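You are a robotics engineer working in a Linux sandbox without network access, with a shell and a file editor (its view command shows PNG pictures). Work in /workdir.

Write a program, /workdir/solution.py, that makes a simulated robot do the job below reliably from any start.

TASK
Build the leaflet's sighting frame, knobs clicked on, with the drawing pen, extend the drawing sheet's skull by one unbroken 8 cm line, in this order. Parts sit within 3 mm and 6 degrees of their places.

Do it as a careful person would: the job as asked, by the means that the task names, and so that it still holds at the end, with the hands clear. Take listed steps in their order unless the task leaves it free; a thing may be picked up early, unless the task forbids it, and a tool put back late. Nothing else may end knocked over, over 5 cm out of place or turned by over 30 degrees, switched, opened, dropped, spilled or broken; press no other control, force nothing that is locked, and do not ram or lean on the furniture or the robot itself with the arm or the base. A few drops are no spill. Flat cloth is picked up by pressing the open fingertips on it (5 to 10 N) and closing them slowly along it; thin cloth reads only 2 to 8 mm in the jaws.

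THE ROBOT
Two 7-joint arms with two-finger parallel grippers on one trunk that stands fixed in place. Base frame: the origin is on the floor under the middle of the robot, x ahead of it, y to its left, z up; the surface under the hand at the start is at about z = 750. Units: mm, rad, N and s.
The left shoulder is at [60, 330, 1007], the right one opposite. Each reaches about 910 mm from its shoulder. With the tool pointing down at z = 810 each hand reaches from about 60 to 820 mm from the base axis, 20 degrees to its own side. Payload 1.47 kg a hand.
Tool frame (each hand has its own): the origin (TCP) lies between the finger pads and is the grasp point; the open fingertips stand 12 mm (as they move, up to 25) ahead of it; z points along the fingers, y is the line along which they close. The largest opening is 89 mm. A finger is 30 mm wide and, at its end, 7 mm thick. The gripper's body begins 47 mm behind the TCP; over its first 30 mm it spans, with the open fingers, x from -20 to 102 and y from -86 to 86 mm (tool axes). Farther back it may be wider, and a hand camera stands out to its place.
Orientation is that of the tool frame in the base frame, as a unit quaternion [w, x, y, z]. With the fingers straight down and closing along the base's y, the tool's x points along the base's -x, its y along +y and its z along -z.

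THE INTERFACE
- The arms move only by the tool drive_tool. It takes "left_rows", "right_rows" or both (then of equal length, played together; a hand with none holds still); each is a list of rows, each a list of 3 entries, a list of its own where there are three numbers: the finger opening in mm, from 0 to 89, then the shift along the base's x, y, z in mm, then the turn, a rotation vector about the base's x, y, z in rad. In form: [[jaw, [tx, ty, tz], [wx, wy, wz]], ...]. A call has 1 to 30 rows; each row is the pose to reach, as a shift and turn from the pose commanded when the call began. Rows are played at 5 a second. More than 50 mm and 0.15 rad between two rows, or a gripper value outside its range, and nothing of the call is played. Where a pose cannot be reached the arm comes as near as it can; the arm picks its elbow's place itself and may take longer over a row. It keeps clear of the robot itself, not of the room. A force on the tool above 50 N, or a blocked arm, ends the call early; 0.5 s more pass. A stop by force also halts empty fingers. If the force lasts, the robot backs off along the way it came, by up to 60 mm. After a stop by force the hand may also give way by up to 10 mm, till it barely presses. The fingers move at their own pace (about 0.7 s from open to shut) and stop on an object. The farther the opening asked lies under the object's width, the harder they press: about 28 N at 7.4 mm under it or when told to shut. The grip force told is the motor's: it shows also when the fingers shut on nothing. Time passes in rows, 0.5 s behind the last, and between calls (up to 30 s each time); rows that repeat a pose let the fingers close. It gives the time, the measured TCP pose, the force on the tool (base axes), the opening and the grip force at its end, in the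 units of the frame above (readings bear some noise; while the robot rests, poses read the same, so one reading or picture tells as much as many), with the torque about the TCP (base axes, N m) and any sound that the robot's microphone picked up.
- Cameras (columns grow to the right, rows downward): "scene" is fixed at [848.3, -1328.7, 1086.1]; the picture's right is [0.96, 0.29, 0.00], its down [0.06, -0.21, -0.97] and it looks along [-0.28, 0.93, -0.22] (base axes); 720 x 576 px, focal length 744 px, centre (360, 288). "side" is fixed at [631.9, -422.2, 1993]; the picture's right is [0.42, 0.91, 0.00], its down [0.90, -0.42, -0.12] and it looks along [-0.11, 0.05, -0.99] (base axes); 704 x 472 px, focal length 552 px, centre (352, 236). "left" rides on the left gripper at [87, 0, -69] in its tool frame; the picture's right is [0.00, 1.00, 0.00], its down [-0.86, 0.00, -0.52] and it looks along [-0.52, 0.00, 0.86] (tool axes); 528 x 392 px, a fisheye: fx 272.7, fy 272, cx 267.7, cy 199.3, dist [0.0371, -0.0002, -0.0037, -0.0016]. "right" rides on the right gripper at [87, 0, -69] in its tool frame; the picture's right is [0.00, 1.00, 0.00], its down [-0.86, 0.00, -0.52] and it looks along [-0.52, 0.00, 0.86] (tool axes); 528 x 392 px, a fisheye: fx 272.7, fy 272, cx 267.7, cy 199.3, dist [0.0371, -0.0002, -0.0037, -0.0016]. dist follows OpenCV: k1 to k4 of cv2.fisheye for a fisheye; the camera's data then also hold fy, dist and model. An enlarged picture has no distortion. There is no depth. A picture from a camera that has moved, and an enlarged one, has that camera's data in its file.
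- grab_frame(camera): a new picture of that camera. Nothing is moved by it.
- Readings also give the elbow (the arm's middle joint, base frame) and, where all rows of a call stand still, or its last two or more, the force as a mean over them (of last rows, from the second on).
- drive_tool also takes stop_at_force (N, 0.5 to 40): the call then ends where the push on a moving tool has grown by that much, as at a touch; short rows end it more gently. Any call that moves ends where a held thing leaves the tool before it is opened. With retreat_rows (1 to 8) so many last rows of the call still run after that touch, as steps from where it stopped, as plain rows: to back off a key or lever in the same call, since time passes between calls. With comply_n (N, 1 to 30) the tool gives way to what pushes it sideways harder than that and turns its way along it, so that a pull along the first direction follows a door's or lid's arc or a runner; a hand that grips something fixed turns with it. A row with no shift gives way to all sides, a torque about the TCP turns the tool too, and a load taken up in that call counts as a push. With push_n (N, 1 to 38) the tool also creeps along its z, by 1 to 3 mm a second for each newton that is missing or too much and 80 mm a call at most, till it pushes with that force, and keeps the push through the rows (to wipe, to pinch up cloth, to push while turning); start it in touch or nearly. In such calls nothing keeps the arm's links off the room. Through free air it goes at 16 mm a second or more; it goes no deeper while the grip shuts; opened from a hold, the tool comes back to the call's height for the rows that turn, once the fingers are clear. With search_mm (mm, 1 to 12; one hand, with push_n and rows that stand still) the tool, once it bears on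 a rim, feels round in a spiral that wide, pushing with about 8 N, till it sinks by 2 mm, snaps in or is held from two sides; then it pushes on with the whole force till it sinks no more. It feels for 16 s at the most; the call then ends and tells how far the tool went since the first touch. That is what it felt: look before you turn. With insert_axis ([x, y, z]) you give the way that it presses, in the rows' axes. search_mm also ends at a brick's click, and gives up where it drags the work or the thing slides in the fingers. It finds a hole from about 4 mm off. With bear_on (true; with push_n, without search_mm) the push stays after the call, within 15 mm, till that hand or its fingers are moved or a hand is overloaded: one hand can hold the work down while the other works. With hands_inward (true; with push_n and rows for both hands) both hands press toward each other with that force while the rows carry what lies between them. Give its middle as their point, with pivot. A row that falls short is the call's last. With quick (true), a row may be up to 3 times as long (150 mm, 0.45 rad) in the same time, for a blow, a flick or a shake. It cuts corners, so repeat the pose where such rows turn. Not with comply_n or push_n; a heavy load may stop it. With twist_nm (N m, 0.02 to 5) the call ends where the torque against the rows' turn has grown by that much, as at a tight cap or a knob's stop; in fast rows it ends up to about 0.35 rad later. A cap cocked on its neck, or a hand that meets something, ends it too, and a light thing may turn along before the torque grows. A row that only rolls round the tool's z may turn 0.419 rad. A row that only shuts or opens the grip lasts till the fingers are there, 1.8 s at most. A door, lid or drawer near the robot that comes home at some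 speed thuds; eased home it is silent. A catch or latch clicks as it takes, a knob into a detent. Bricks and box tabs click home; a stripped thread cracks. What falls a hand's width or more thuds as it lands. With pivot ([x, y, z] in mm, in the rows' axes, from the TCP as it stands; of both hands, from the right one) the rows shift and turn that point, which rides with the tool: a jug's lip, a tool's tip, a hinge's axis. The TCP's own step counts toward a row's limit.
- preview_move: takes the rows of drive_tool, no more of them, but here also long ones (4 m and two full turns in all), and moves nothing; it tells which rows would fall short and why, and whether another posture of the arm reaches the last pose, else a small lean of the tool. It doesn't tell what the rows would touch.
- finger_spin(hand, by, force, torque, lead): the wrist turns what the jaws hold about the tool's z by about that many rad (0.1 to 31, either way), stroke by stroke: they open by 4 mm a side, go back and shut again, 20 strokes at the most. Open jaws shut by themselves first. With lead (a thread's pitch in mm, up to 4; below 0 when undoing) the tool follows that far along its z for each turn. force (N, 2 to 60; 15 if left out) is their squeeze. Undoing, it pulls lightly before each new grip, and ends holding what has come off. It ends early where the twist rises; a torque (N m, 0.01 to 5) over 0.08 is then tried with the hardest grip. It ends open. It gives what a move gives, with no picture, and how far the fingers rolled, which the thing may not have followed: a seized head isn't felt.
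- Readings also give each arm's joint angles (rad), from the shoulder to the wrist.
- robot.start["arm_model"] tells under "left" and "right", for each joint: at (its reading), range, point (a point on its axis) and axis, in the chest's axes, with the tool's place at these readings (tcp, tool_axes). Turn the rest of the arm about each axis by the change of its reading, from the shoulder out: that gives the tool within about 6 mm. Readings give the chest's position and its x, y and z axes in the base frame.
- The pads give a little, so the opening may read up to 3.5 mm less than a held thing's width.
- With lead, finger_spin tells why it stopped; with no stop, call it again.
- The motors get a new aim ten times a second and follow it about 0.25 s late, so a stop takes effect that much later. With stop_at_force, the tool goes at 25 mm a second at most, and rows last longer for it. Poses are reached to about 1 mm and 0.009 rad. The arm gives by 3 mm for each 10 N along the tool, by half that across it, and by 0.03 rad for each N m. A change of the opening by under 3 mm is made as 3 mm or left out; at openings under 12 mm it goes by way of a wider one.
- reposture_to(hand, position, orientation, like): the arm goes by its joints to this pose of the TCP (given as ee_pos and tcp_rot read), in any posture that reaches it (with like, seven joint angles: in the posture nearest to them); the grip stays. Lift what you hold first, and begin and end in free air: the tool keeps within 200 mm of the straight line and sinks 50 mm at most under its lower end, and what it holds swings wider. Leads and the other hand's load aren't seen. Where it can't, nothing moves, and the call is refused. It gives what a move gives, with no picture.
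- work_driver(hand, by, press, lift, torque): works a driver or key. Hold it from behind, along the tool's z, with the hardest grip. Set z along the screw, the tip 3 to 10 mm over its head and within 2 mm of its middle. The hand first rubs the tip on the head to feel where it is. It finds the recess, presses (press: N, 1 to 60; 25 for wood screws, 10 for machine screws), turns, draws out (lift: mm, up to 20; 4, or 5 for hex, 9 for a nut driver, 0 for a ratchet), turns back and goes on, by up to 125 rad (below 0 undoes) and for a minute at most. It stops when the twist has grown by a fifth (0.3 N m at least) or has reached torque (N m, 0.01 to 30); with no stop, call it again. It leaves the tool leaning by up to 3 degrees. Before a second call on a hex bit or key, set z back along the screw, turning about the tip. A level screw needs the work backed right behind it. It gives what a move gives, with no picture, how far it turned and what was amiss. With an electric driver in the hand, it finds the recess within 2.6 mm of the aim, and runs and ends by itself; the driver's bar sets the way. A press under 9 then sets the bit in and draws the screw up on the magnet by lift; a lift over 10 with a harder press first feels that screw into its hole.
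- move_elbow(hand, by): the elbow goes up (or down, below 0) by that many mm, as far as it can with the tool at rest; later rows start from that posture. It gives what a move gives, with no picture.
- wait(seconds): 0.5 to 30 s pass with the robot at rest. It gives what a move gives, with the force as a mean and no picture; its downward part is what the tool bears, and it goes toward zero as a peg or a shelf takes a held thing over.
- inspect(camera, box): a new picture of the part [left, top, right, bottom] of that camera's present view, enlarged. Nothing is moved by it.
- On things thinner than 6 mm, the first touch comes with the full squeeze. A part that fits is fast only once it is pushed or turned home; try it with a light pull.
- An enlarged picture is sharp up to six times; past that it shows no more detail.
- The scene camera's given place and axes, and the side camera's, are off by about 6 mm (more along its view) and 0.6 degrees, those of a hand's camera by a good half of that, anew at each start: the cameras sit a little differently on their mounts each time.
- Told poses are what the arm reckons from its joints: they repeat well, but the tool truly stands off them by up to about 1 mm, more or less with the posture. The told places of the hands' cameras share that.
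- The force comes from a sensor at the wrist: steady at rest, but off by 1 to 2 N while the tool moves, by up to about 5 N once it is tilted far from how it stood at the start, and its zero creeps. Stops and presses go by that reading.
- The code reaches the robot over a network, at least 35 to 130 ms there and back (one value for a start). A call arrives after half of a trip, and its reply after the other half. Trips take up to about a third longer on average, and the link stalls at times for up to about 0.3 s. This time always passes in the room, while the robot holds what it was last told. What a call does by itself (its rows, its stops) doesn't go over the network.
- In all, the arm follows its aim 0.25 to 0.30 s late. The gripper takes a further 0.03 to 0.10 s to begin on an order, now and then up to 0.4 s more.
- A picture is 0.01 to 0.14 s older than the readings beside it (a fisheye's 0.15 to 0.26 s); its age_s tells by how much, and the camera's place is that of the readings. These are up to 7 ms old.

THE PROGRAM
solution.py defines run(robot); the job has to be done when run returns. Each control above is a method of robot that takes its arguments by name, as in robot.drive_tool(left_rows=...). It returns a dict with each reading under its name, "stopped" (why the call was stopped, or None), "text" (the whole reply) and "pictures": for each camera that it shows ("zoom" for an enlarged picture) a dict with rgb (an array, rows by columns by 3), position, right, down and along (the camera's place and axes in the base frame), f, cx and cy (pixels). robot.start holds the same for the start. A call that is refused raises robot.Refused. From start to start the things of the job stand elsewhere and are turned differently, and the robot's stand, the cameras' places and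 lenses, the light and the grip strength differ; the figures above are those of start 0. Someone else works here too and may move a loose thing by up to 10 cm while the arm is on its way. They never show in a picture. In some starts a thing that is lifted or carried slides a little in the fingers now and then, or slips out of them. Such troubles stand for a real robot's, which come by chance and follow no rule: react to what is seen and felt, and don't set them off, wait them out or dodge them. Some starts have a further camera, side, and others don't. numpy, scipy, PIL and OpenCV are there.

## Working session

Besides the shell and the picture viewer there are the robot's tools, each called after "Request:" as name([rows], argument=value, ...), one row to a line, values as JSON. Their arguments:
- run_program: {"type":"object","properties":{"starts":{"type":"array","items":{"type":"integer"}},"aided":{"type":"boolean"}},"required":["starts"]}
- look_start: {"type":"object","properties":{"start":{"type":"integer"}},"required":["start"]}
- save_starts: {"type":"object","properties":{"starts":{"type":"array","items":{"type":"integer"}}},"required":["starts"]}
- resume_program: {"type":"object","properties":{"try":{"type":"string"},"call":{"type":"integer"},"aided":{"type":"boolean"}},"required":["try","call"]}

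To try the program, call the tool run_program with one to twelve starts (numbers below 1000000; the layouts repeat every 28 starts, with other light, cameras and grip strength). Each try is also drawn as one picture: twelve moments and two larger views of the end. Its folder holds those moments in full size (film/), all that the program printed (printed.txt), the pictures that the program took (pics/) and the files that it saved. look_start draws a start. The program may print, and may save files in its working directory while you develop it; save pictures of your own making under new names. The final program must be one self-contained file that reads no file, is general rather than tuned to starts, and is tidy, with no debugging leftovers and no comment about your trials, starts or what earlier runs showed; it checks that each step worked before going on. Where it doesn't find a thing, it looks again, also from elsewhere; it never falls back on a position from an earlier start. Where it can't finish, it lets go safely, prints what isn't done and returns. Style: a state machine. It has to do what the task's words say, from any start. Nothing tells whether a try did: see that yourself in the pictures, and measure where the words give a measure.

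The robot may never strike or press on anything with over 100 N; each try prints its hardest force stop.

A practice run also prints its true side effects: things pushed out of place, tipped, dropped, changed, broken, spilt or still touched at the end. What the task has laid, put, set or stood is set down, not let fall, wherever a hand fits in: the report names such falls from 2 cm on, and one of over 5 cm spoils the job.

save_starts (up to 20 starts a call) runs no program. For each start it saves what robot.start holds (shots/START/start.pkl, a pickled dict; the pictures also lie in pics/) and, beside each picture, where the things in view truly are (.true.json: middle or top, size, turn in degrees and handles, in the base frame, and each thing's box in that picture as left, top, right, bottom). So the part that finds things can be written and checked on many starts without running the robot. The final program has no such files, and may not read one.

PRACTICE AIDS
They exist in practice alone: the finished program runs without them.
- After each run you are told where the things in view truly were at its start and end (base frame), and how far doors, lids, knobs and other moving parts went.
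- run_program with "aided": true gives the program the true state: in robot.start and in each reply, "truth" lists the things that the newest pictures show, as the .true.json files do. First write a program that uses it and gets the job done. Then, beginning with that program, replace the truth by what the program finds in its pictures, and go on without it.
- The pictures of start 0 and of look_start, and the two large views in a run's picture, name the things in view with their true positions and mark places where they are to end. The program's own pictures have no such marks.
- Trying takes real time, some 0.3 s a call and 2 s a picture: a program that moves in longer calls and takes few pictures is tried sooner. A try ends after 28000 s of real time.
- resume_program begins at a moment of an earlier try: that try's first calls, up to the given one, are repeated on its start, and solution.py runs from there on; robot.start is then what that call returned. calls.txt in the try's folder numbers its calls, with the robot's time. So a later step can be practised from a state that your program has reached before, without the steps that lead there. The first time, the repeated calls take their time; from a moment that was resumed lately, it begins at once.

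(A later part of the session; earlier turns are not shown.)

View /workdir/m.png

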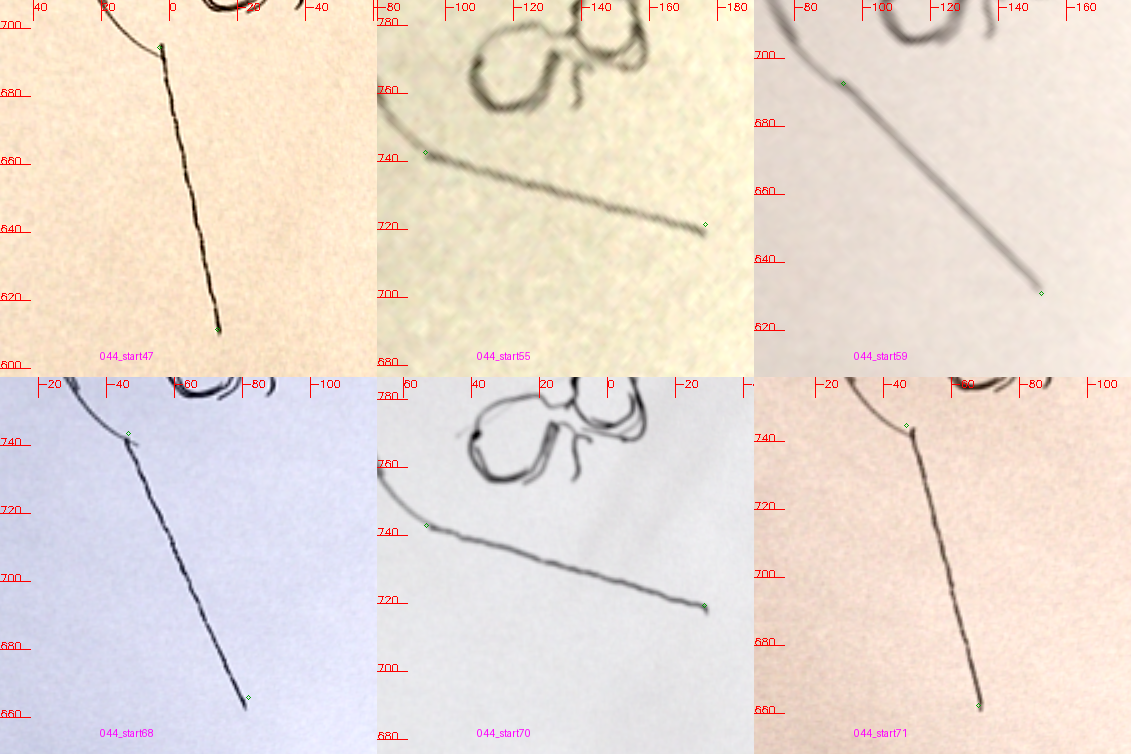

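```bash
cd /workdir && wc -l src/*.py && ls dev && ls
```

```text
   105 src/a_geometry.py
   143 src/b_shapes.py
    52 src/b_solids.py
   229 src/c_fit.py
   228 src/d_parts.py
   157 src/e_search.py
   222 src/f_arm.py
   198 src/g_bench.py
   445 src/h_plan.py
   687 src/j_job.py
  2466 total
_built.py
build.py
cal1.pkl
cal1.py
cal2.py
cal3.py
cal4.py
core.py
ds.py
ed.py
evd.py
evh.py
evl.py
evlean.py
evp.py
evs.py
fit0.py
g.py
gs.pkl
gs.py
h_data.py
h_drop.py
h_found.py
h_hold.py
h_pen.py
h_skip.py
h_tip.py
h_try.py
h_x1.py
lay.pkl
lay.py
lay2.pkl
lays.py
lib0.py
m_collect.py
m_debug.py
mont.py
pb
pl
pq
top.py
tr.py
tune.py
tune2.py
v1.py
vd.py
vf.py
dev
m.png
m1.png
old
pics
runs
shots
solution.py
src
start0
tab.py
tab2.py
```

```bash
cd /workdir && sed -n 1,420p src/j_job.py
```

```text
# ---------------------------------------------------------------------------- the job

MAX_SETBACKS = 12       # for any one part, counting its detours
PRESS = 2.3             # how far under a top the pen or the fingertips are aimed, which gives about 3.5 N


class Job:
    """The state machine.  Each state is a method that returns the next state, or None at the end."""

    def __init__(self, robot):
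        self.robot = robot
        self.arms = [Arm(robot, 'right'), Arm(robot, 'left')]       # the working arm comes first
        self.parked = False                                         # whether the other is out of the way
        self.bench = Bench()
        self.part = self.way = None
        self.setbacks = 0                                           # with this part
        self.misses = 0                                             # of these, since it was last taken
        self.witness = None                                         # the hand that sees how it lies in the jaws
        self.lean = np.zeros(3)                                     # how far its mate stands off its place
        self.leaning = []                                           # the posts that it has pushed outward
        self.home = None                                            # where the pen lay
        self.lines = []                                             # where its line may go
        self.line = None                                            # and where it does
        self.drawn = False

    def run(self):
        state = self.calibrate
        while state:
            try:
                state = state()
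            except (Trouble, self.robot.Refused) as trouble:
                print(f'Setback: {trouble}')
                state = self.after_setback(state)
        self.report()

    def after_setback(self, state):
        self.setbacks += 1
        self.misses += 1
        if state in (self.give_up, self.withdraw):
            return self.withdraw if state == self.give_up else None
        return self.recover if self.setbacks <= MAX_SETBACKS else self.give_up

    def report(self):
        missing = [f'seating the {part.name}' for part in self.bench.parts if part.slot and not part.done]
        missing += ['drawing the line'] * (not self.drawn)
        missing += ['putting the pen back'] * (self.home is not None and not self.bench.pen.done)
        print(f'Not done: {", ".join(missing)}.' if missing else 'The frame is built and the line is drawn.')

    # ------------------------------------------------------------------ getting about

    @property
    def arm(self):
        return self.arms[0]

    def travel(self, arm, goal):
        """Take a hand, and what it holds, to a pose by a free way; with a load, the last stretch by touch."""
        obstacles = [*self.bench.obstacles(), *self.arms[arm is self.arm].solids()]
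        start, end = find_route(arm, goal, np.array(obstacles))
        first, second = (arm.model.forward(joints)[0] for joints in (start, end))
        last = (second - goal)[:3, 3]
        near = shifted(goal, unit(last) * min(norm(last), 35 if arm.part else 0))
        if arm.go(first) or arm.swing(start, end) or arm.go(near) or arm.go(goal, step=10, stop_at_force=5):
            raise Trouble(f'the {arm.side} arm was stopped on its way')

    def park(self, arm):
        side = np.sign(arm.shoulder[1])
        self.travel(arm, hand_down((150, 700 * side, 1150), 0.4 * side))

    def stand_back(self, arm):
        """Take a hand to where it overlooks its own side of the table."""
        self.travel(arm, hand_down((400, 170 if arm.side == 'left' else -220, 1090), 0.0, 0.35))

    def take_turn(self, arm):
        """Make `arm` the working one, with the other parked at its side."""
        if arm is not self.arm:
            self.arms.reverse()
            self.parked = False
        if not self.parked:
            try:
                self.park(self.arms[1])
            except Blocked:
                self.stand_back(arm)
                self.park(self.arms[1])
            self.parked = True

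    def view(self, points, goal):
        """An enlarged picture, of some points and at least 125 mm across, from a tool pose; None if there is none."""
        try:
            self.travel(self.arm, goal)
        except Blocked:
            return None
        return self.arm.zoom(points, max(10, (125 - np.ptp(points, axis=0).max()) / 2))

    # ------------------------------------------------------------------ finding things

    def calibrate(self):
        for arm in self.arms:
            arm.go(at_height(arm.aim, max(arm.aim[2, 3], 1090)))
            if not arm.calibrate():
                raise Trouble(f'the {arm.side} camera does not show its fingers')
        return self.survey

    def survey(self):
        """Look over the table with both hands and find the board, the base and the leaflet."""
        bench, shots, first = self.bench, {}, self.part is None
        self.parked = False
        for arm in self.arms:
            self.stand_back(arm)
            shots[arm.side] = arm.look()
        self.find_large(bench.board, shots['left'], 100, 300, range(-180, 0, 2))
        self.find_large(bench.base, shots['right'], -150, 330, range(0, 360, 3))
        self.find_large(bench.leaflet, shots['right'], -600, 220, range(-110, -70, 2))
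        if first:
            self.find_parts(shots['left'], shots['right'])
        return self.resume

    def find_large(self, thing, shot, y, reach, degrees):
        """Find one of the large things in an overview; one that was found before may have been moved."""
        bench, screens = self.bench, self.arm.screens()
        centre, yaws, old = np.array([400, y, TABLE_Z]), np.radians(degrees), thing.pose
        if old is not None:
            centre, reach, yaws = old[:3, 3], 130, yaw_of(old) + np.radians(range(-45, 46, 3))
        guesses = [T for _, T in OutlineSearch(shot, thing, centre, reach, 3).best(STANDING, yaws, 4)]
        found = best_fit([shot], thing.shape, guesses, ON_A_TOP, screens + bench.screens(thing, *bench.riders(thing)))
        if old is None and found.support < GOOD_FIT:
            raise Trouble(f'the {thing.name} was not found')
        new = levelled(found.pose, TABLE_Z)
        if old is None or bench.backing(thing, new, shot, screens) > bench.backing(thing, old, shot, screens) + 0.1:
            bench.move(thing, new)

    def find_parts(self, left, right):
        """Take the parts to be in their places on the board; the small ones may stand beside it."""
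        bench, board = self.bench, self.bench.board
        parts = [part for part in bench.parts if part.slot]
        board.pose = max(turned_poses(board.pose, 2), key=lambda T: sum(
            best_fit([left], part.shape, [T @ pose(part.slot)], IN_A_SLOT).support for part in parts[:3]))
        for part in parts:
            part.pose = board.pose @ pose(part.slot)
            if part.tint is None or any(search_colour(shot, part.tint, 1.8 * part.height, apply(part.pose, part.middle),
                                                      10 + part.height) for shot in (left, right)):
                continue
            spots = search_colour(right, part.tint, 1.8 * part.height, [400, -150, TABLE_Z] + part.middle, 330)
            spots = [spot for spot in spots if not bench.covers(board, spot)]
            part.pose = flat(*spots[0][:2], TABLE_Z) if spots else None

    def search(self):
        """Look for a part whose place is not known: twice where it was last seen, then twice all over the table."""
        part = self.part
        near = np.array([600, -50, TABLE_Z]) if part.last_seen is None else np.r_[part.last_seen[:2], TABLE_Z]
        spots = [np.array([x, y, TABLE_Z]) for x in (370, 650) for y in range(-420, 621, 260)]
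        spots.sort(key=lambda spot: norm(spot - near))

        def merit(fit):
            return fit.evidence - max(0, norm(fit.pose[:3, 3] - near) - 250) / 3000

        found = Fit(pose(near))
        for places, again, needed in (([near], False, 0.5), ([near], True, 0.5), (spots, False, 0.5), (spots, True, 0.42)):
            for spot in places:
                if merit(found) < needed:
                    found = max([found, *self.look_round(spot, again)], key=merit)
        if merit(found) < 0.35:
            print(f'The {part.name} cannot be found.')
            return self.give_up
        part.pose = settled(part, found.pose, self.bench)
        return self.take_stock

    def look_round(self, spot, again):
        """Close fits of what may be the part round a spot; looking `again` is aslant, and follows fainter leads."""
        part, slant, count = self.part, again * 0.3 * circle(3)[self.setbacks % 3], 6 if again else 3
        self.take_turn(min(self.arms, key=lambda arm: norm(spot - arm.shoulder) - 200 * (arm is self.arm)))
        wide = self.spot_part(square(spot, SEARCH_REACH), 340, SEARCH_REACH, slant, self.bench.known_places(part))
        leads = [fit for fit in wide[:count] if fit.evidence > max(0.4 - count / 50, wide[0].evidence - count / 30)]
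        return [fit for lead in leads for fit in self.spot_part(corners(part, lead.pose), 200, 12, slant, [lead.pose])]

    def spot_part(self, points, distance, reach, slant, hints):
        """Look at some points from two sides; the poses, within `reach` of their middle, that the part may have."""
        distance = max(distance, 1.4 * np.ptp(points[:, :2], axis=0).max() * (reach < SEARCH_REACH))
        shots = [self.view(points, goal) for goal in two_outlooks(self.arm, points, distance, self.bench, slant)]
        spot = np.r_[points.mean(0)[:2], TABLE_Z]
        return guess_poses(shots, self.part, spot, reach, self.bench, hints) if shots and all(shots) else []

    def take_stock(self):
        """A part that was lost may turn out to be in its seat."""
        part, bench = self.part, self.bench
        if part.name == 'knob' and norm(apply(part.pose, part.middle) - apply(bench.seat(part), 13 * UP)) < 4:
            part.pose = bench.seat(part)
            return self.press
        if part.slot and is_near(part, bench.seat(part), 2.5):
            part.pose, part.done = bench.seat(part), True
        return self.choose

    # ------------------------------------------------------------------ taking a part

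    def choose(self):
        """Pick the next part, and the arm and grip that suit both its place and where it goes."""
        part = next((part for part in self.bench.parts if not part.done), None)
        if part is not self.part:
            self.part, self.setbacks, self.misses = part, 0, 0
        if part is None:
            return self.withdraw
        if self.setbacks > MAX_SETBACKS:
            return self.give_up
        if part.pose is None:
            return self.search
        way = self.plan()
        if way is None:
            raise Trouble(f'there is no way to take the {part.name}')
        self.way, part.pose = way, way.starts[0]
        if way.purpose == 'tip up':
            return self.brace
        self.take_turn(way.arm)
        return self.approach

    def plan(self):
        """A way for the part.  One that is hemmed in, or was missed again and again, is dragged clear first."""
        bench, part = self.bench, self.part
        planner = Planner(bench, part, part.pose, self.arms)
        if part is bench.pen:
            way = plan_pen_way(bench, planner.picks(part.pose), part.pose if self.home is None else self.home,
                               not self.drawn)
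        else:
            way = planner.way()
        if way is None and not part.rests and not stands(part.pose):
            way = plan_tipping(bench, part, part.pose, self.arms)
        if self.setbacks and not self.arms[1].part and (way is None or self.misses % 4 == 3):
            return plan_drag(bench, part, self.arms) or way
        return way

    def approach(self):
        """Hover over the part and see exactly where it is."""
        arm, part, T = self.arm, self.part, self.part.pose
        hover = over(T @ self.way.grip)
        aside = hover[:3, 1] * np.sign(hover[:3, 1] @ (arm.shoulder - hover[:3, 3]))
        self.travel(arm, shifted(hover, part.peek * aside * (abs(aside[2]) < 0.2)))
        if arm.jaw < WIDE_OPEN:
            arm.set_jaw(WIDE_OPEN)
        views, others = [(arm.zoom(corners(part)), part.shape)], self.bench.screens(part)
        if lean_of(T) > 0.02:
            found = fit_shape(views, T, (2, 2, 0.5, 0.01, 0.01, 0.02), pivot(part, T), others)
            part.pose = found.pose
        else:
            found = fit_shape(views, T, (5, 5, 0.3, 0, 0, 0) if part.tint else IN_A_SLOT, others=others)
            foot = apply(found.pose, 0 * UP if part.peek else part.middle)
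            part.pose = flat(*foot[:2], T[2, 3], yaw_of(found.pose))
        if found.support < GOOD_FIT:
            raise Trouble(f'the {part.name} is not where it was')
        if part is self.bench.pen and self.home is None:
            self.home = part.pose
        return self.drag if self.way.purpose == 'drag' else self.grasp

    def grasp(self):
        arm, part, way = self.arm, self.part, self.way
        goal = part.pose @ way.grip
        arm.set_jaw(way.width + way.play)
        arm.move(backed(goal, STAND_OFF))
        if arm.move(goal, 10, stop_at_force=4):
            if norm((arm.tool - goal)[:3, 3]) > 3:
                raise Trouble(f'the fingers met something beside the {part.name}')
            arm.move(raised(arm.aim, 1))
        self.take_hold(goal)
        return self.take_over if self.arms[1].part else self.lift

    def take_hold(self, goal):
        """Close the jaws on the part, which the way's grip would have at the tool pose `goal`."""
        arm, part, way = self.arm, self.part, self.way
        arm.set_jaw(0)
        if not -3.5 < arm.opening - way.width < 1.5:
            raise Trouble(f'the fingers missed the {part.name}')
        arm.part, arm.held = part, shifted(inverse(way.grip), apply(inverse(arm.tool), goal[:3, 3]) * (1, 0, 1))
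        part.pose, self.misses, self.witness = None, 0, None if part is self.bench.pen else arm

    def lift(self):
        if self.arm.move(raised(self.arm.aim, 30), 10):
            raise Trouble(f'the {self.part.name} does not come free')
        return self.use

    def use(self):
        """Go on with the held part."""
        self.take_turn(self.arm)
        if self.way.purpose == 'draw':
            return self.poise if self.lines else self.read_sketch
        return {'seat': self.carry, 'lay': self.lay, 'present': self.present}[self.way.purpose]

    def holds_still(self, close_up=None):
        """Whether the holding hand sees the part about where it was in the jaws; if so, that is noted exactly."""
        arm, part = self.arm, self.part
        shots = [shot for shot in (arm.zoom(corners(part, arm.tool @ arm.held), 15), close_up) if shot]
        found = fit_shape([(shot, part.edge_on or part.shape) for shot in shots], arm.tool @ arm.held,
                          SLID_DOWN if part.name == 'knob' else IN_THE_JAWS, arm.tool)
        held = inverse(arm.tool) @ found.pose
        slide = apply(held @ inverse(arm.held), (0, 0, 20)) - (0, 0, 20)
        if found.support < 0.52 or norm(slide) > 2.8 or norm(turn_between(held, arm.held)) > 0.035:
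            return False
        arm.held = held
        return True

    def check_hold(self, close_up=None):
        if self.witness is self.arm and not self.holds_still(close_up):
            raise Trouble(f'the {self.part.name} has slid in the jaws')

    def let_go(self, rise):
        arm, part = self.arm, self.part
        part.pose, arm.part, self.misses = arm.tool @ arm.held, None, 0
        arm.set_jaw(self.way.width + TIGHT_PLAY)
        arm.move(raised(arm.aim, rise), 20)

    def lay(self):
        """Set the held part down at the end of its way."""
        arm, part, end = self.arm, self.part, self.way.end
        self.travel(arm, raised(end @ inverse(arm.held), 35))
        self.check_hold()
        goal = end @ inverse(arm.held)
        arm.move(raised(goal, 25))
        arm.move(raised(goal, -6), 5, stop_at_force=3)
        if (arm.tool - goal)[2, 3] > 20:
            raise Trouble(f'something is in the way of the {part.name}')
        self.let_go(RISE)
        part.pose = settled(part, end, self.bench)
        self.setbacks += 1
        return self.check if part is self.bench.pen and self.drawn else self.choose

    # ------------------------------------------------------------------ detours

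    def drag(self):
        """Draw the part into the open under the closed fingertips."""
        arm, part, way = self.arm, self.part, self.way
        touch, stroke = part.pose @ way.grip, (way.end - way.starts[0])[:3, 3]
        arm.set_jaw(0)
        arm.move(raised(touch, 10))
        arm.move(raised(touch, -6), 2, stop_at_force=2)
        arm.move(at_height(touch, arm.tool[2, 3] - PRESS))
        arm.move(shifted(arm.aim, stroke), 3, stop_at_force=12)
        arm.move(raised(arm.aim, RISE), 10)
        arm.set_jaw(WIDE_OPEN)
        part.last_seen, part.pose = apply(part.pose, part.middle) + stroke, None
        self.setbacks += 1
        self.misses += 1
        return self.search

    def brace(self):
        """Stand the other hand's fingertips behind the far edge of a lying plate."""
        other, goal = self.arms[self.way.arm is self.arm], self.way.backstop
        self.take_turn(other)
        other.set_jaw(0)
        self.travel(other, raised(goal, 15))
        if other.move(raised(goal, -5), 2, stop_at_force=2):
            other.move(raised(other.aim, -PRESS))
        self.arms.reverse()
        self.parked = False
        return self.tip_up

    def tip_up(self):
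        """Push the plate against the other hand, swing it up and take it by its faces."""
        arm, goal = self.arm, self.way.path[-1]
        start, *arc = (raised(T, -3) for T in self.way.path[:-1])
        arm.set_jaw(TIPPING_JAW)
        self.travel(arm, raised(start, 18))
        if arm.move(start, 2, stop_at_force=8) or arm.follow(arc) or arm.move(goal, 4, stop_at_force=8):
            raise Trouble(f'the {self.part.name} does not come up')
        self.take_hold(goal)
        arm.move(backed(arm.aim, 70), 10)
        return self.examine

    def present(self):
        """Hold the part upright for the other hand, which goes on from here."""
        arm, part = self.arm, self.part
        self.travel(arm, self.way.end @ inverse(arm.held))
        self.check_hold()
        arm.move(self.way.end @ inverse(arm.held))
        part.pose = arm.tool @ arm.held
        self.bench.helper = Thing('helping hand', finger_blocks(arm.opening),
                                  inverse(arm.tool) @ arm.model.solids(arm.joints, self.way.width + TIGHT_PLAY), arm.tool)
        self.arms.reverse()
        return self.choose

    def take_over(self):
        """Both hands hold the part: the one that brought it lets go."""
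        giver = self.arms[1]
        giver.part = self.bench.helper.pose = None
        giver.set_jaw(giver.opening + TIGHT_PLAY)
        giver.move(backed(giver.aim, 90), 15)
        self.parked = False
        return self.lift

    # ------------------------------------------------------------------ seating a part

    def seat(self):
        """The held part's pose in its seat, turned as its way has it."""
        seat = self.bench.seat(self.part)
        return min(turned_poses(seat, self.part.turns), key=lambda T: norm(turn_between(T, self.way.end)))

    def goal(self):
        """Where the tool has to be for the held part to sit in its seat."""
        return shifted(self.seat(), self.lean) @ inverse(self.arm.held)

    def carry(self):
        self.lean = np.zeros(3)
        self.travel(self.arm, raised(self.goal(), self.part.entry + HOVER))
        return self.align

    def align(self):
        """See how the part lies in the jaws and where its seat is, and line them up."""
        arm, part, bench, base = self.arm, self.part, self.bench, self.bench.base
        eye = (arm.tool @ arm.mount)[:3, 3]
        mate = min(part.mates, key=lambda mate: norm(mate.pose[:3, 3] - eye), default=None)
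        mouth = apply(mate.pose, UP * (mate.height - 8)) if mate else apply(self.seat(), UP * part.entry)
        close = arm.zoom([mouth, mouth + HOVER * UP], 18)
        self.check_hold(close)
        views = [(shot, base.shape) for shot in (arm.zoom(corners(base), 5), close) if shot]
        found = fit_shape(views, base.pose, (2, 2, 0.2, 0.001, 0.001, 0.015),
                          others=[*bench.screens(base), *arm.screens()])
        if found.support < GOOD_FIT:
            raise Trouble('the base is not where it was')
        bench.move(base, levelled(found.pose, TABLE_Z))
        if len(part.mates) == 1:
            self.lean = bench.lean(mate, close, arm.screens())
        arm.move(raised(self.goal(), part.entry + 2), 10)
        return self.insert

    def insert(self):
```

```bash
cd /workdir && sed -n 420,690p src/j_job.py
```

```text
    def insert(self):
        """Lower the part until it touches; where it lands on a rim, feel round for the opening."""
        arm, part, goal = self.arm, self.part, self.goal()
        arm.sounds = ''
        for feel in (True, True, False):
            arm.move(raised(goal, part.fall or -3), 5, stop_at_force=5)
            short = (arm.tool - goal)[2, 3] - part.fall
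            if short < (7.5 if part.name == 'knob' else 3.5):
                return self.release
            if feel:
                arm.follow([arm.aim] * 2, push_n=8, search_mm=3, insert_axis=[0, 0, -1])
                arm.move(at_height(goal, arm.tool[2, 3] + 1))
        raise Trouble(f'the {part.name} stops {short:.0f} mm short of its seat')

    def release(self):
        self.let_go(lift_off(self.part))
        self.part.pose = shifted(self.seat(), self.lean)
        return self.press if self.part.name == 'knob' else self.check

    def reach_for(self, part, grips, opening):
        """The tool's pose for one of the grips on a seated part; the other arm takes over if it has to."""
        ways = [Way(turned_poses(part.pose, part.turns), grip, opening, 0, 0) for grip in grips]
        for arm in self.arms:
            for way in reachable(ways, [arm], self.bench.obstacles(part)):
                self.take_turn(arm)
                return way.starts[0] @ way.grip
        raise Trouble(f'the {part.name} is out of reach')

    def press(self):
        """Push a knob home with the closed fingertips, taking out the arm's sideways give."""
        touch = self.reach_for(self.part, [hand_down((0, 0, self.part.height + fingertip(0)))], 0)
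        arm = self.arm
        arm.set_jaw(0)
        self.travel(arm, raised(touch, 12))
        arm.move(raised(touch, -4), 4, stop_at_force=3)
        for _ in range(16):
            if 'snap' in arm.sounds or arm.force[2] > 42:
                break
            arm.move(shifted(arm.aim, [*(touch - arm.tool)[:2, 3], -np.clip(0.3 * (48 - arm.force[2]), 1, 3)]))
        home = 'snap' in arm.sounds or arm.force[2] > 42 and abs(arm.tool - touch)[2, 3] < 2
        arm.move(raised(touch, 40), 4)
        if not home:
            raise Trouble('the knob did not click')
        return self.check

    def check(self):
        """See that the part is where it belongs."""
        arm, part, bench = self.arm, self.part, self.bench
        arm.set_jaw(WIDE_OPEN)
        shot = arm.zoom(corners(part))
        found = fit_shape([(shot, part.edge_on or part.shape)], part.pose, JUST_PLACED, pivot(part, part.pose),
                          bench.screens(part))
        placed, part.pose = part.pose, found.pose
        if found.support < GOOD_FIT or not is_near(part, placed, 15 if part is bench.pen else 3):
            raise Trouble(f'the {part.name} is not in its place')
        part.pose, part.done = placed, True
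        self.leaning = [post for post in part.mates
                        if part.in_grooves and norm(bench.lean(post, shot, tilts=(0.0, 0.02, 0.04))) > 1.8]
        return self.true_up if self.leaning else self.choose

    def true_up(self):
        """A post that the part has pushed outward is drawn upright by its pin."""
        post = self.leaning.pop()
        goal = self.reach_for(post, grips_at(post.height + 12, (np.pi / 2,)), 28)
        arm = self.arm
        arm.set_jaw(28)
        self.travel(arm, raised(goal, 25))
        if arm.move(goal, 8, stop_at_force=4):
            raise Trouble('the fingers met the top of a post')
        arm.set_jaw(0)
        if arm.opening < 4:
            raise Trouble('the fingers missed the pin of a post')
        arm.set_jaw(28)
        arm.move(raised(goal, RISE))
        return self.true_up if self.leaning else self.choose

    # ------------------------------------------------------------------ drawing

    def read_sheet(self, centre, side):
        """A top view of the sheet round a point, taken past one side of the held pen; None if there is none."""
        centre, reach = np.r_[centre[:2], SHEET_Z], 130
        goal = outlook(self.arm, centre, 270, self.bench.obstacles(), bearing=(0.15, 0.4 * side, 0))
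        shot = goal is not None and self.view(square(centre, reach), goal)
        return InkView(shot, centre, reach, self.arm.screens()) if shot else None

    def read_sketch(self):
        """Find the sketch round the pen's place, and the lines that could extend it.  Of two views, the clearer."""
        for offset in [0 * UP, *140 * circle(6)]:
            views = [self.read_sheet(self.home[:3, 3] + offset, side) for side in (1, -1)]
            for view in sorted(filter(None, views), key=lambda view: -len(view.sketch)):
                self.lines = plan_lines(view.sketch, view) if view.shows_all() else []
                if self.lines:
                    return self.poise
        raise Trouble('the sketch was not found')

    def pen_down(self):
        """Choose the line that suits the hold; gives the tool's pose with the pen standing at its start."""
        stroke = plan_stroke(self.arm, self.lines, self.bench.obstacles())
        if stroke is None:
            raise Trouble('the pen cannot be brought to the sketch')
        self.line, goal = stroke
        return goal

    def poise(self):
        """Hold the pen upright over the sketch, where the other hand sees exactly how it lies in the jaws."""
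        arm, goal = self.arm, self.pen_down()
        high = within_reach(arm, raised(goal, 200))
        self.travel(arm, raised(goal, 30) if high is None else arm.model.forward(high)[0])
        if not self.look_from_the_side() and not self.witness:
            raise Trouble('the pen cannot be seen from the side')
        self.take_turn(arm)
        return self.draw

    def draw(self):
        """Stand the pen on the sketch and draw the line in one stroke."""
        arm, goal = self.arm, self.pen_down()
        start, end = self.line
        self.travel(arm, raised(goal, 25))
        arm.rest()
        unloaded = arm.force[2]
        arm.move(raised(goal, -8), 1, stop_at_force=2)
        goal = at_height(goal, arm.tool[2, 3] - PRESS)
        arm.move(goal)
        arm.rest()
        if arm.force[2] - unloaded < 1.5:
            raise Trouble('the pen does not bear on the paper')
        self.lines, heading = [self.line], unit(end - start)
        arm.move(shifted(goal, end - start), 1)
        arm.go(shifted(arm.aim, np.clip((end - self.pen_tip()) @ heading, 0, 16) * heading), step=1)
        arm.move(raised(arm.aim, 30), 6)
        return self.check_line

    def pen_tip(self):
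        """Where the tip is, as far as the holding hand can tell: the paper's drag prises the pen sideways."""
        arm, pen = self.arm, self.part
        T = arm.tool @ arm.held
        grip = shifted(arm.tool, apply(T, pen.holds[0]) - arm.tool[:3, 3])
        found = fit_shape([(arm.zoom(corners(pen, T), 15), pen.shape)], T, PRISED, grip)
        return (found.pose if found.support > GOOD_FIT else T)[:3, 3]

    def check_line(self):
        """See that the ink runs all the way; else the line is taken up where it stops."""
        start, end = self.line
        views = (self.read_sheet((start + end) / 2, side) for side in (1, -1))
        stops = (view.follow(start, end) for view in views if view)
        stop, heading = next((stop for stop in stops if stop is not None), end), unit(end - start)
        if (end - stop) @ heading > 6:
            self.lines = [(stop - heading, stop + (end - stop) @ heading * heading)]
            raise Trouble('the line stops short')
        self.drawn = True
        return self.go_on

    # ------------------------------------------------------------------ setbacks and endings

    def recover(self):
        """Get clear, and forget where the part was unless it is still held."""
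        part = self.part
        if part is None:
            return self.calibrate
        if self.arms[1].part:
            self.retreat(self.arm)
            self.arms.reverse()
            self.bench.helper.pose = None
            self.way = replace(self.way, purpose='present', end=part.pose, width=self.arm.opening)
        arm = self.arm
        if arm.part and arm.opening < 1.5:
            part.pose, arm.part = arm.tool @ arm.held, None
        if part.pose is not None:
            part.last_seen, part.pose, part.done = apply(part.pose, part.middle), None, False
        self.retreat(arm)
        return self.examine if arm.part else self.survey

    def examine(self):
        """Hold the part up and see anew how it lies in the jaws."""
        arm = self.arm
        self.take_turn(arm)
        self.travel(arm, hand_down((400, 0.2 * arm.shoulder[1], 1120)))
        self.witness = self.arms[1] if self.look_from_the_side() else None
        if self.part is not self.bench.pen and self.holds_still():
            self.witness = arm
        return self.survey

    def look_from_the_side(self):
        """Whether the other hand, looking along the jaws' closing line, sees the held part; if so, it is noted."""
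        (arm, other), part = self.arms, self.part
        centre, closing = arm.tool[:3, 3] - (15 + part.size / 2) * UP, arm.tool[:3, 1]
        closing *= np.sign(closing @ (other.shoulder - centre))
        obstacles = np.array([*self.bench.obstacles(), *arm.solids()])
        goal = outlook(other, centre, 190 + part.size, obstacles, 3 * closing)
        if goal is None:
            return False
        self.parked = False
        self.travel(other, goal)
        side, own = (hand.zoom(centre, 20 + 1.3 * part.size) for hand in (other, arm))
        found = fit_held(side, own, part, arm.tool @ arm.held)
        if found.support > GOOD_FIT:
            arm.held = inverse(arm.tool) @ found.pose
        return found.support > GOOD_FIT

    def retreat(self, arm):
        """Take a hand straight up, letting go of all but the part that it carries."""
        arm.sounds = ''
        if not arm.part:
            arm.set_jaw(min(WIDE_OPEN, arm.opening + TIGHT_PLAY))
        arm.move(raised(arm.aim, np.clip(1000 - arm.aim[2, 3], 60, 150)), 10)
        if not arm.part:
            arm.set_jaw(WIDE_OPEN)

    def resume(self):
        """Go on after a survey.  A hold that neither hand can make out is given up for a new one."""
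        if not self.arm.part:
            return self.choose
        return self.go_on if self.witness or not self.part.rests else self.set_down

    def go_on(self):
        """Plan anew from how the part lies in the jaws.  A hold that fails again and again is not kept."""
        arm, part, bench = self.arm, self.part, self.bench
        hold = Way([arm.tool @ arm.held], inverse(arm.held), arm.opening, TIGHT_PLAY, 0, arm)
        can_set_down = part.rests and over_bare_table(arm, bench) is not None
        keep = self.misses < 3 and abs(arm.opening - self.way.width) < 4
        if part is bench.pen:
            way = plan_pen_way(bench, [hold], self.home, keep and not self.drawn)
        else:
            planner = Planner(bench, part, hold.starts[0], self.arms)
            way = planner.way_from(hold, keep) or (None if can_set_down else planner.to_seat([hold]))
        if way is None and not can_set_down:
            raise Trouble(f'there is no way on with the {part.name} as it is held')
        self.way = way or self.way
        return self.use if way else self.set_down

    def set_down(self):
        """Put the part on the bare table, to take it anew."""
        if not self.lower_load():
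            raise Trouble(f'there is no place to set the {self.part.name} down')
        self.part.last_seen, self.part.pose = self.arm.tool[:3, 3], None
        self.setbacks += 1
        return self.search

    def lower_load(self, anywhere=False):
        """Lower the held part until it touches and let go; False if the bare table is out of reach."""
        arm = self.arm
        self.take_turn(arm)
        goal = arm.aim if anywhere else over_bare_table(arm, self.bench)
        if goal is None:
            return False
        self.travel(arm, goal)
        arm.move(at_height(goal, TABLE_Z), 10, stop_at_force=3)
        self.let_go(RISE)
        return True

    def give_up(self):
        """Set down what is held: on the bare table, or else right below."""
        if self.arms[1].part:
            self.arms.reverse()
            self.bench.helper.pose = self.part.pose = None
            self.parked = False
        if self.arm.part and not self.lower_load():
            self.lower_load(anywhere=True)
        return self.withdraw

    def withdraw(self):
        for arm in self.arms[:1 if self.parked else 2]:
            self.park(arm)
        return None


def run(robot):
    Job(robot).run()
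```

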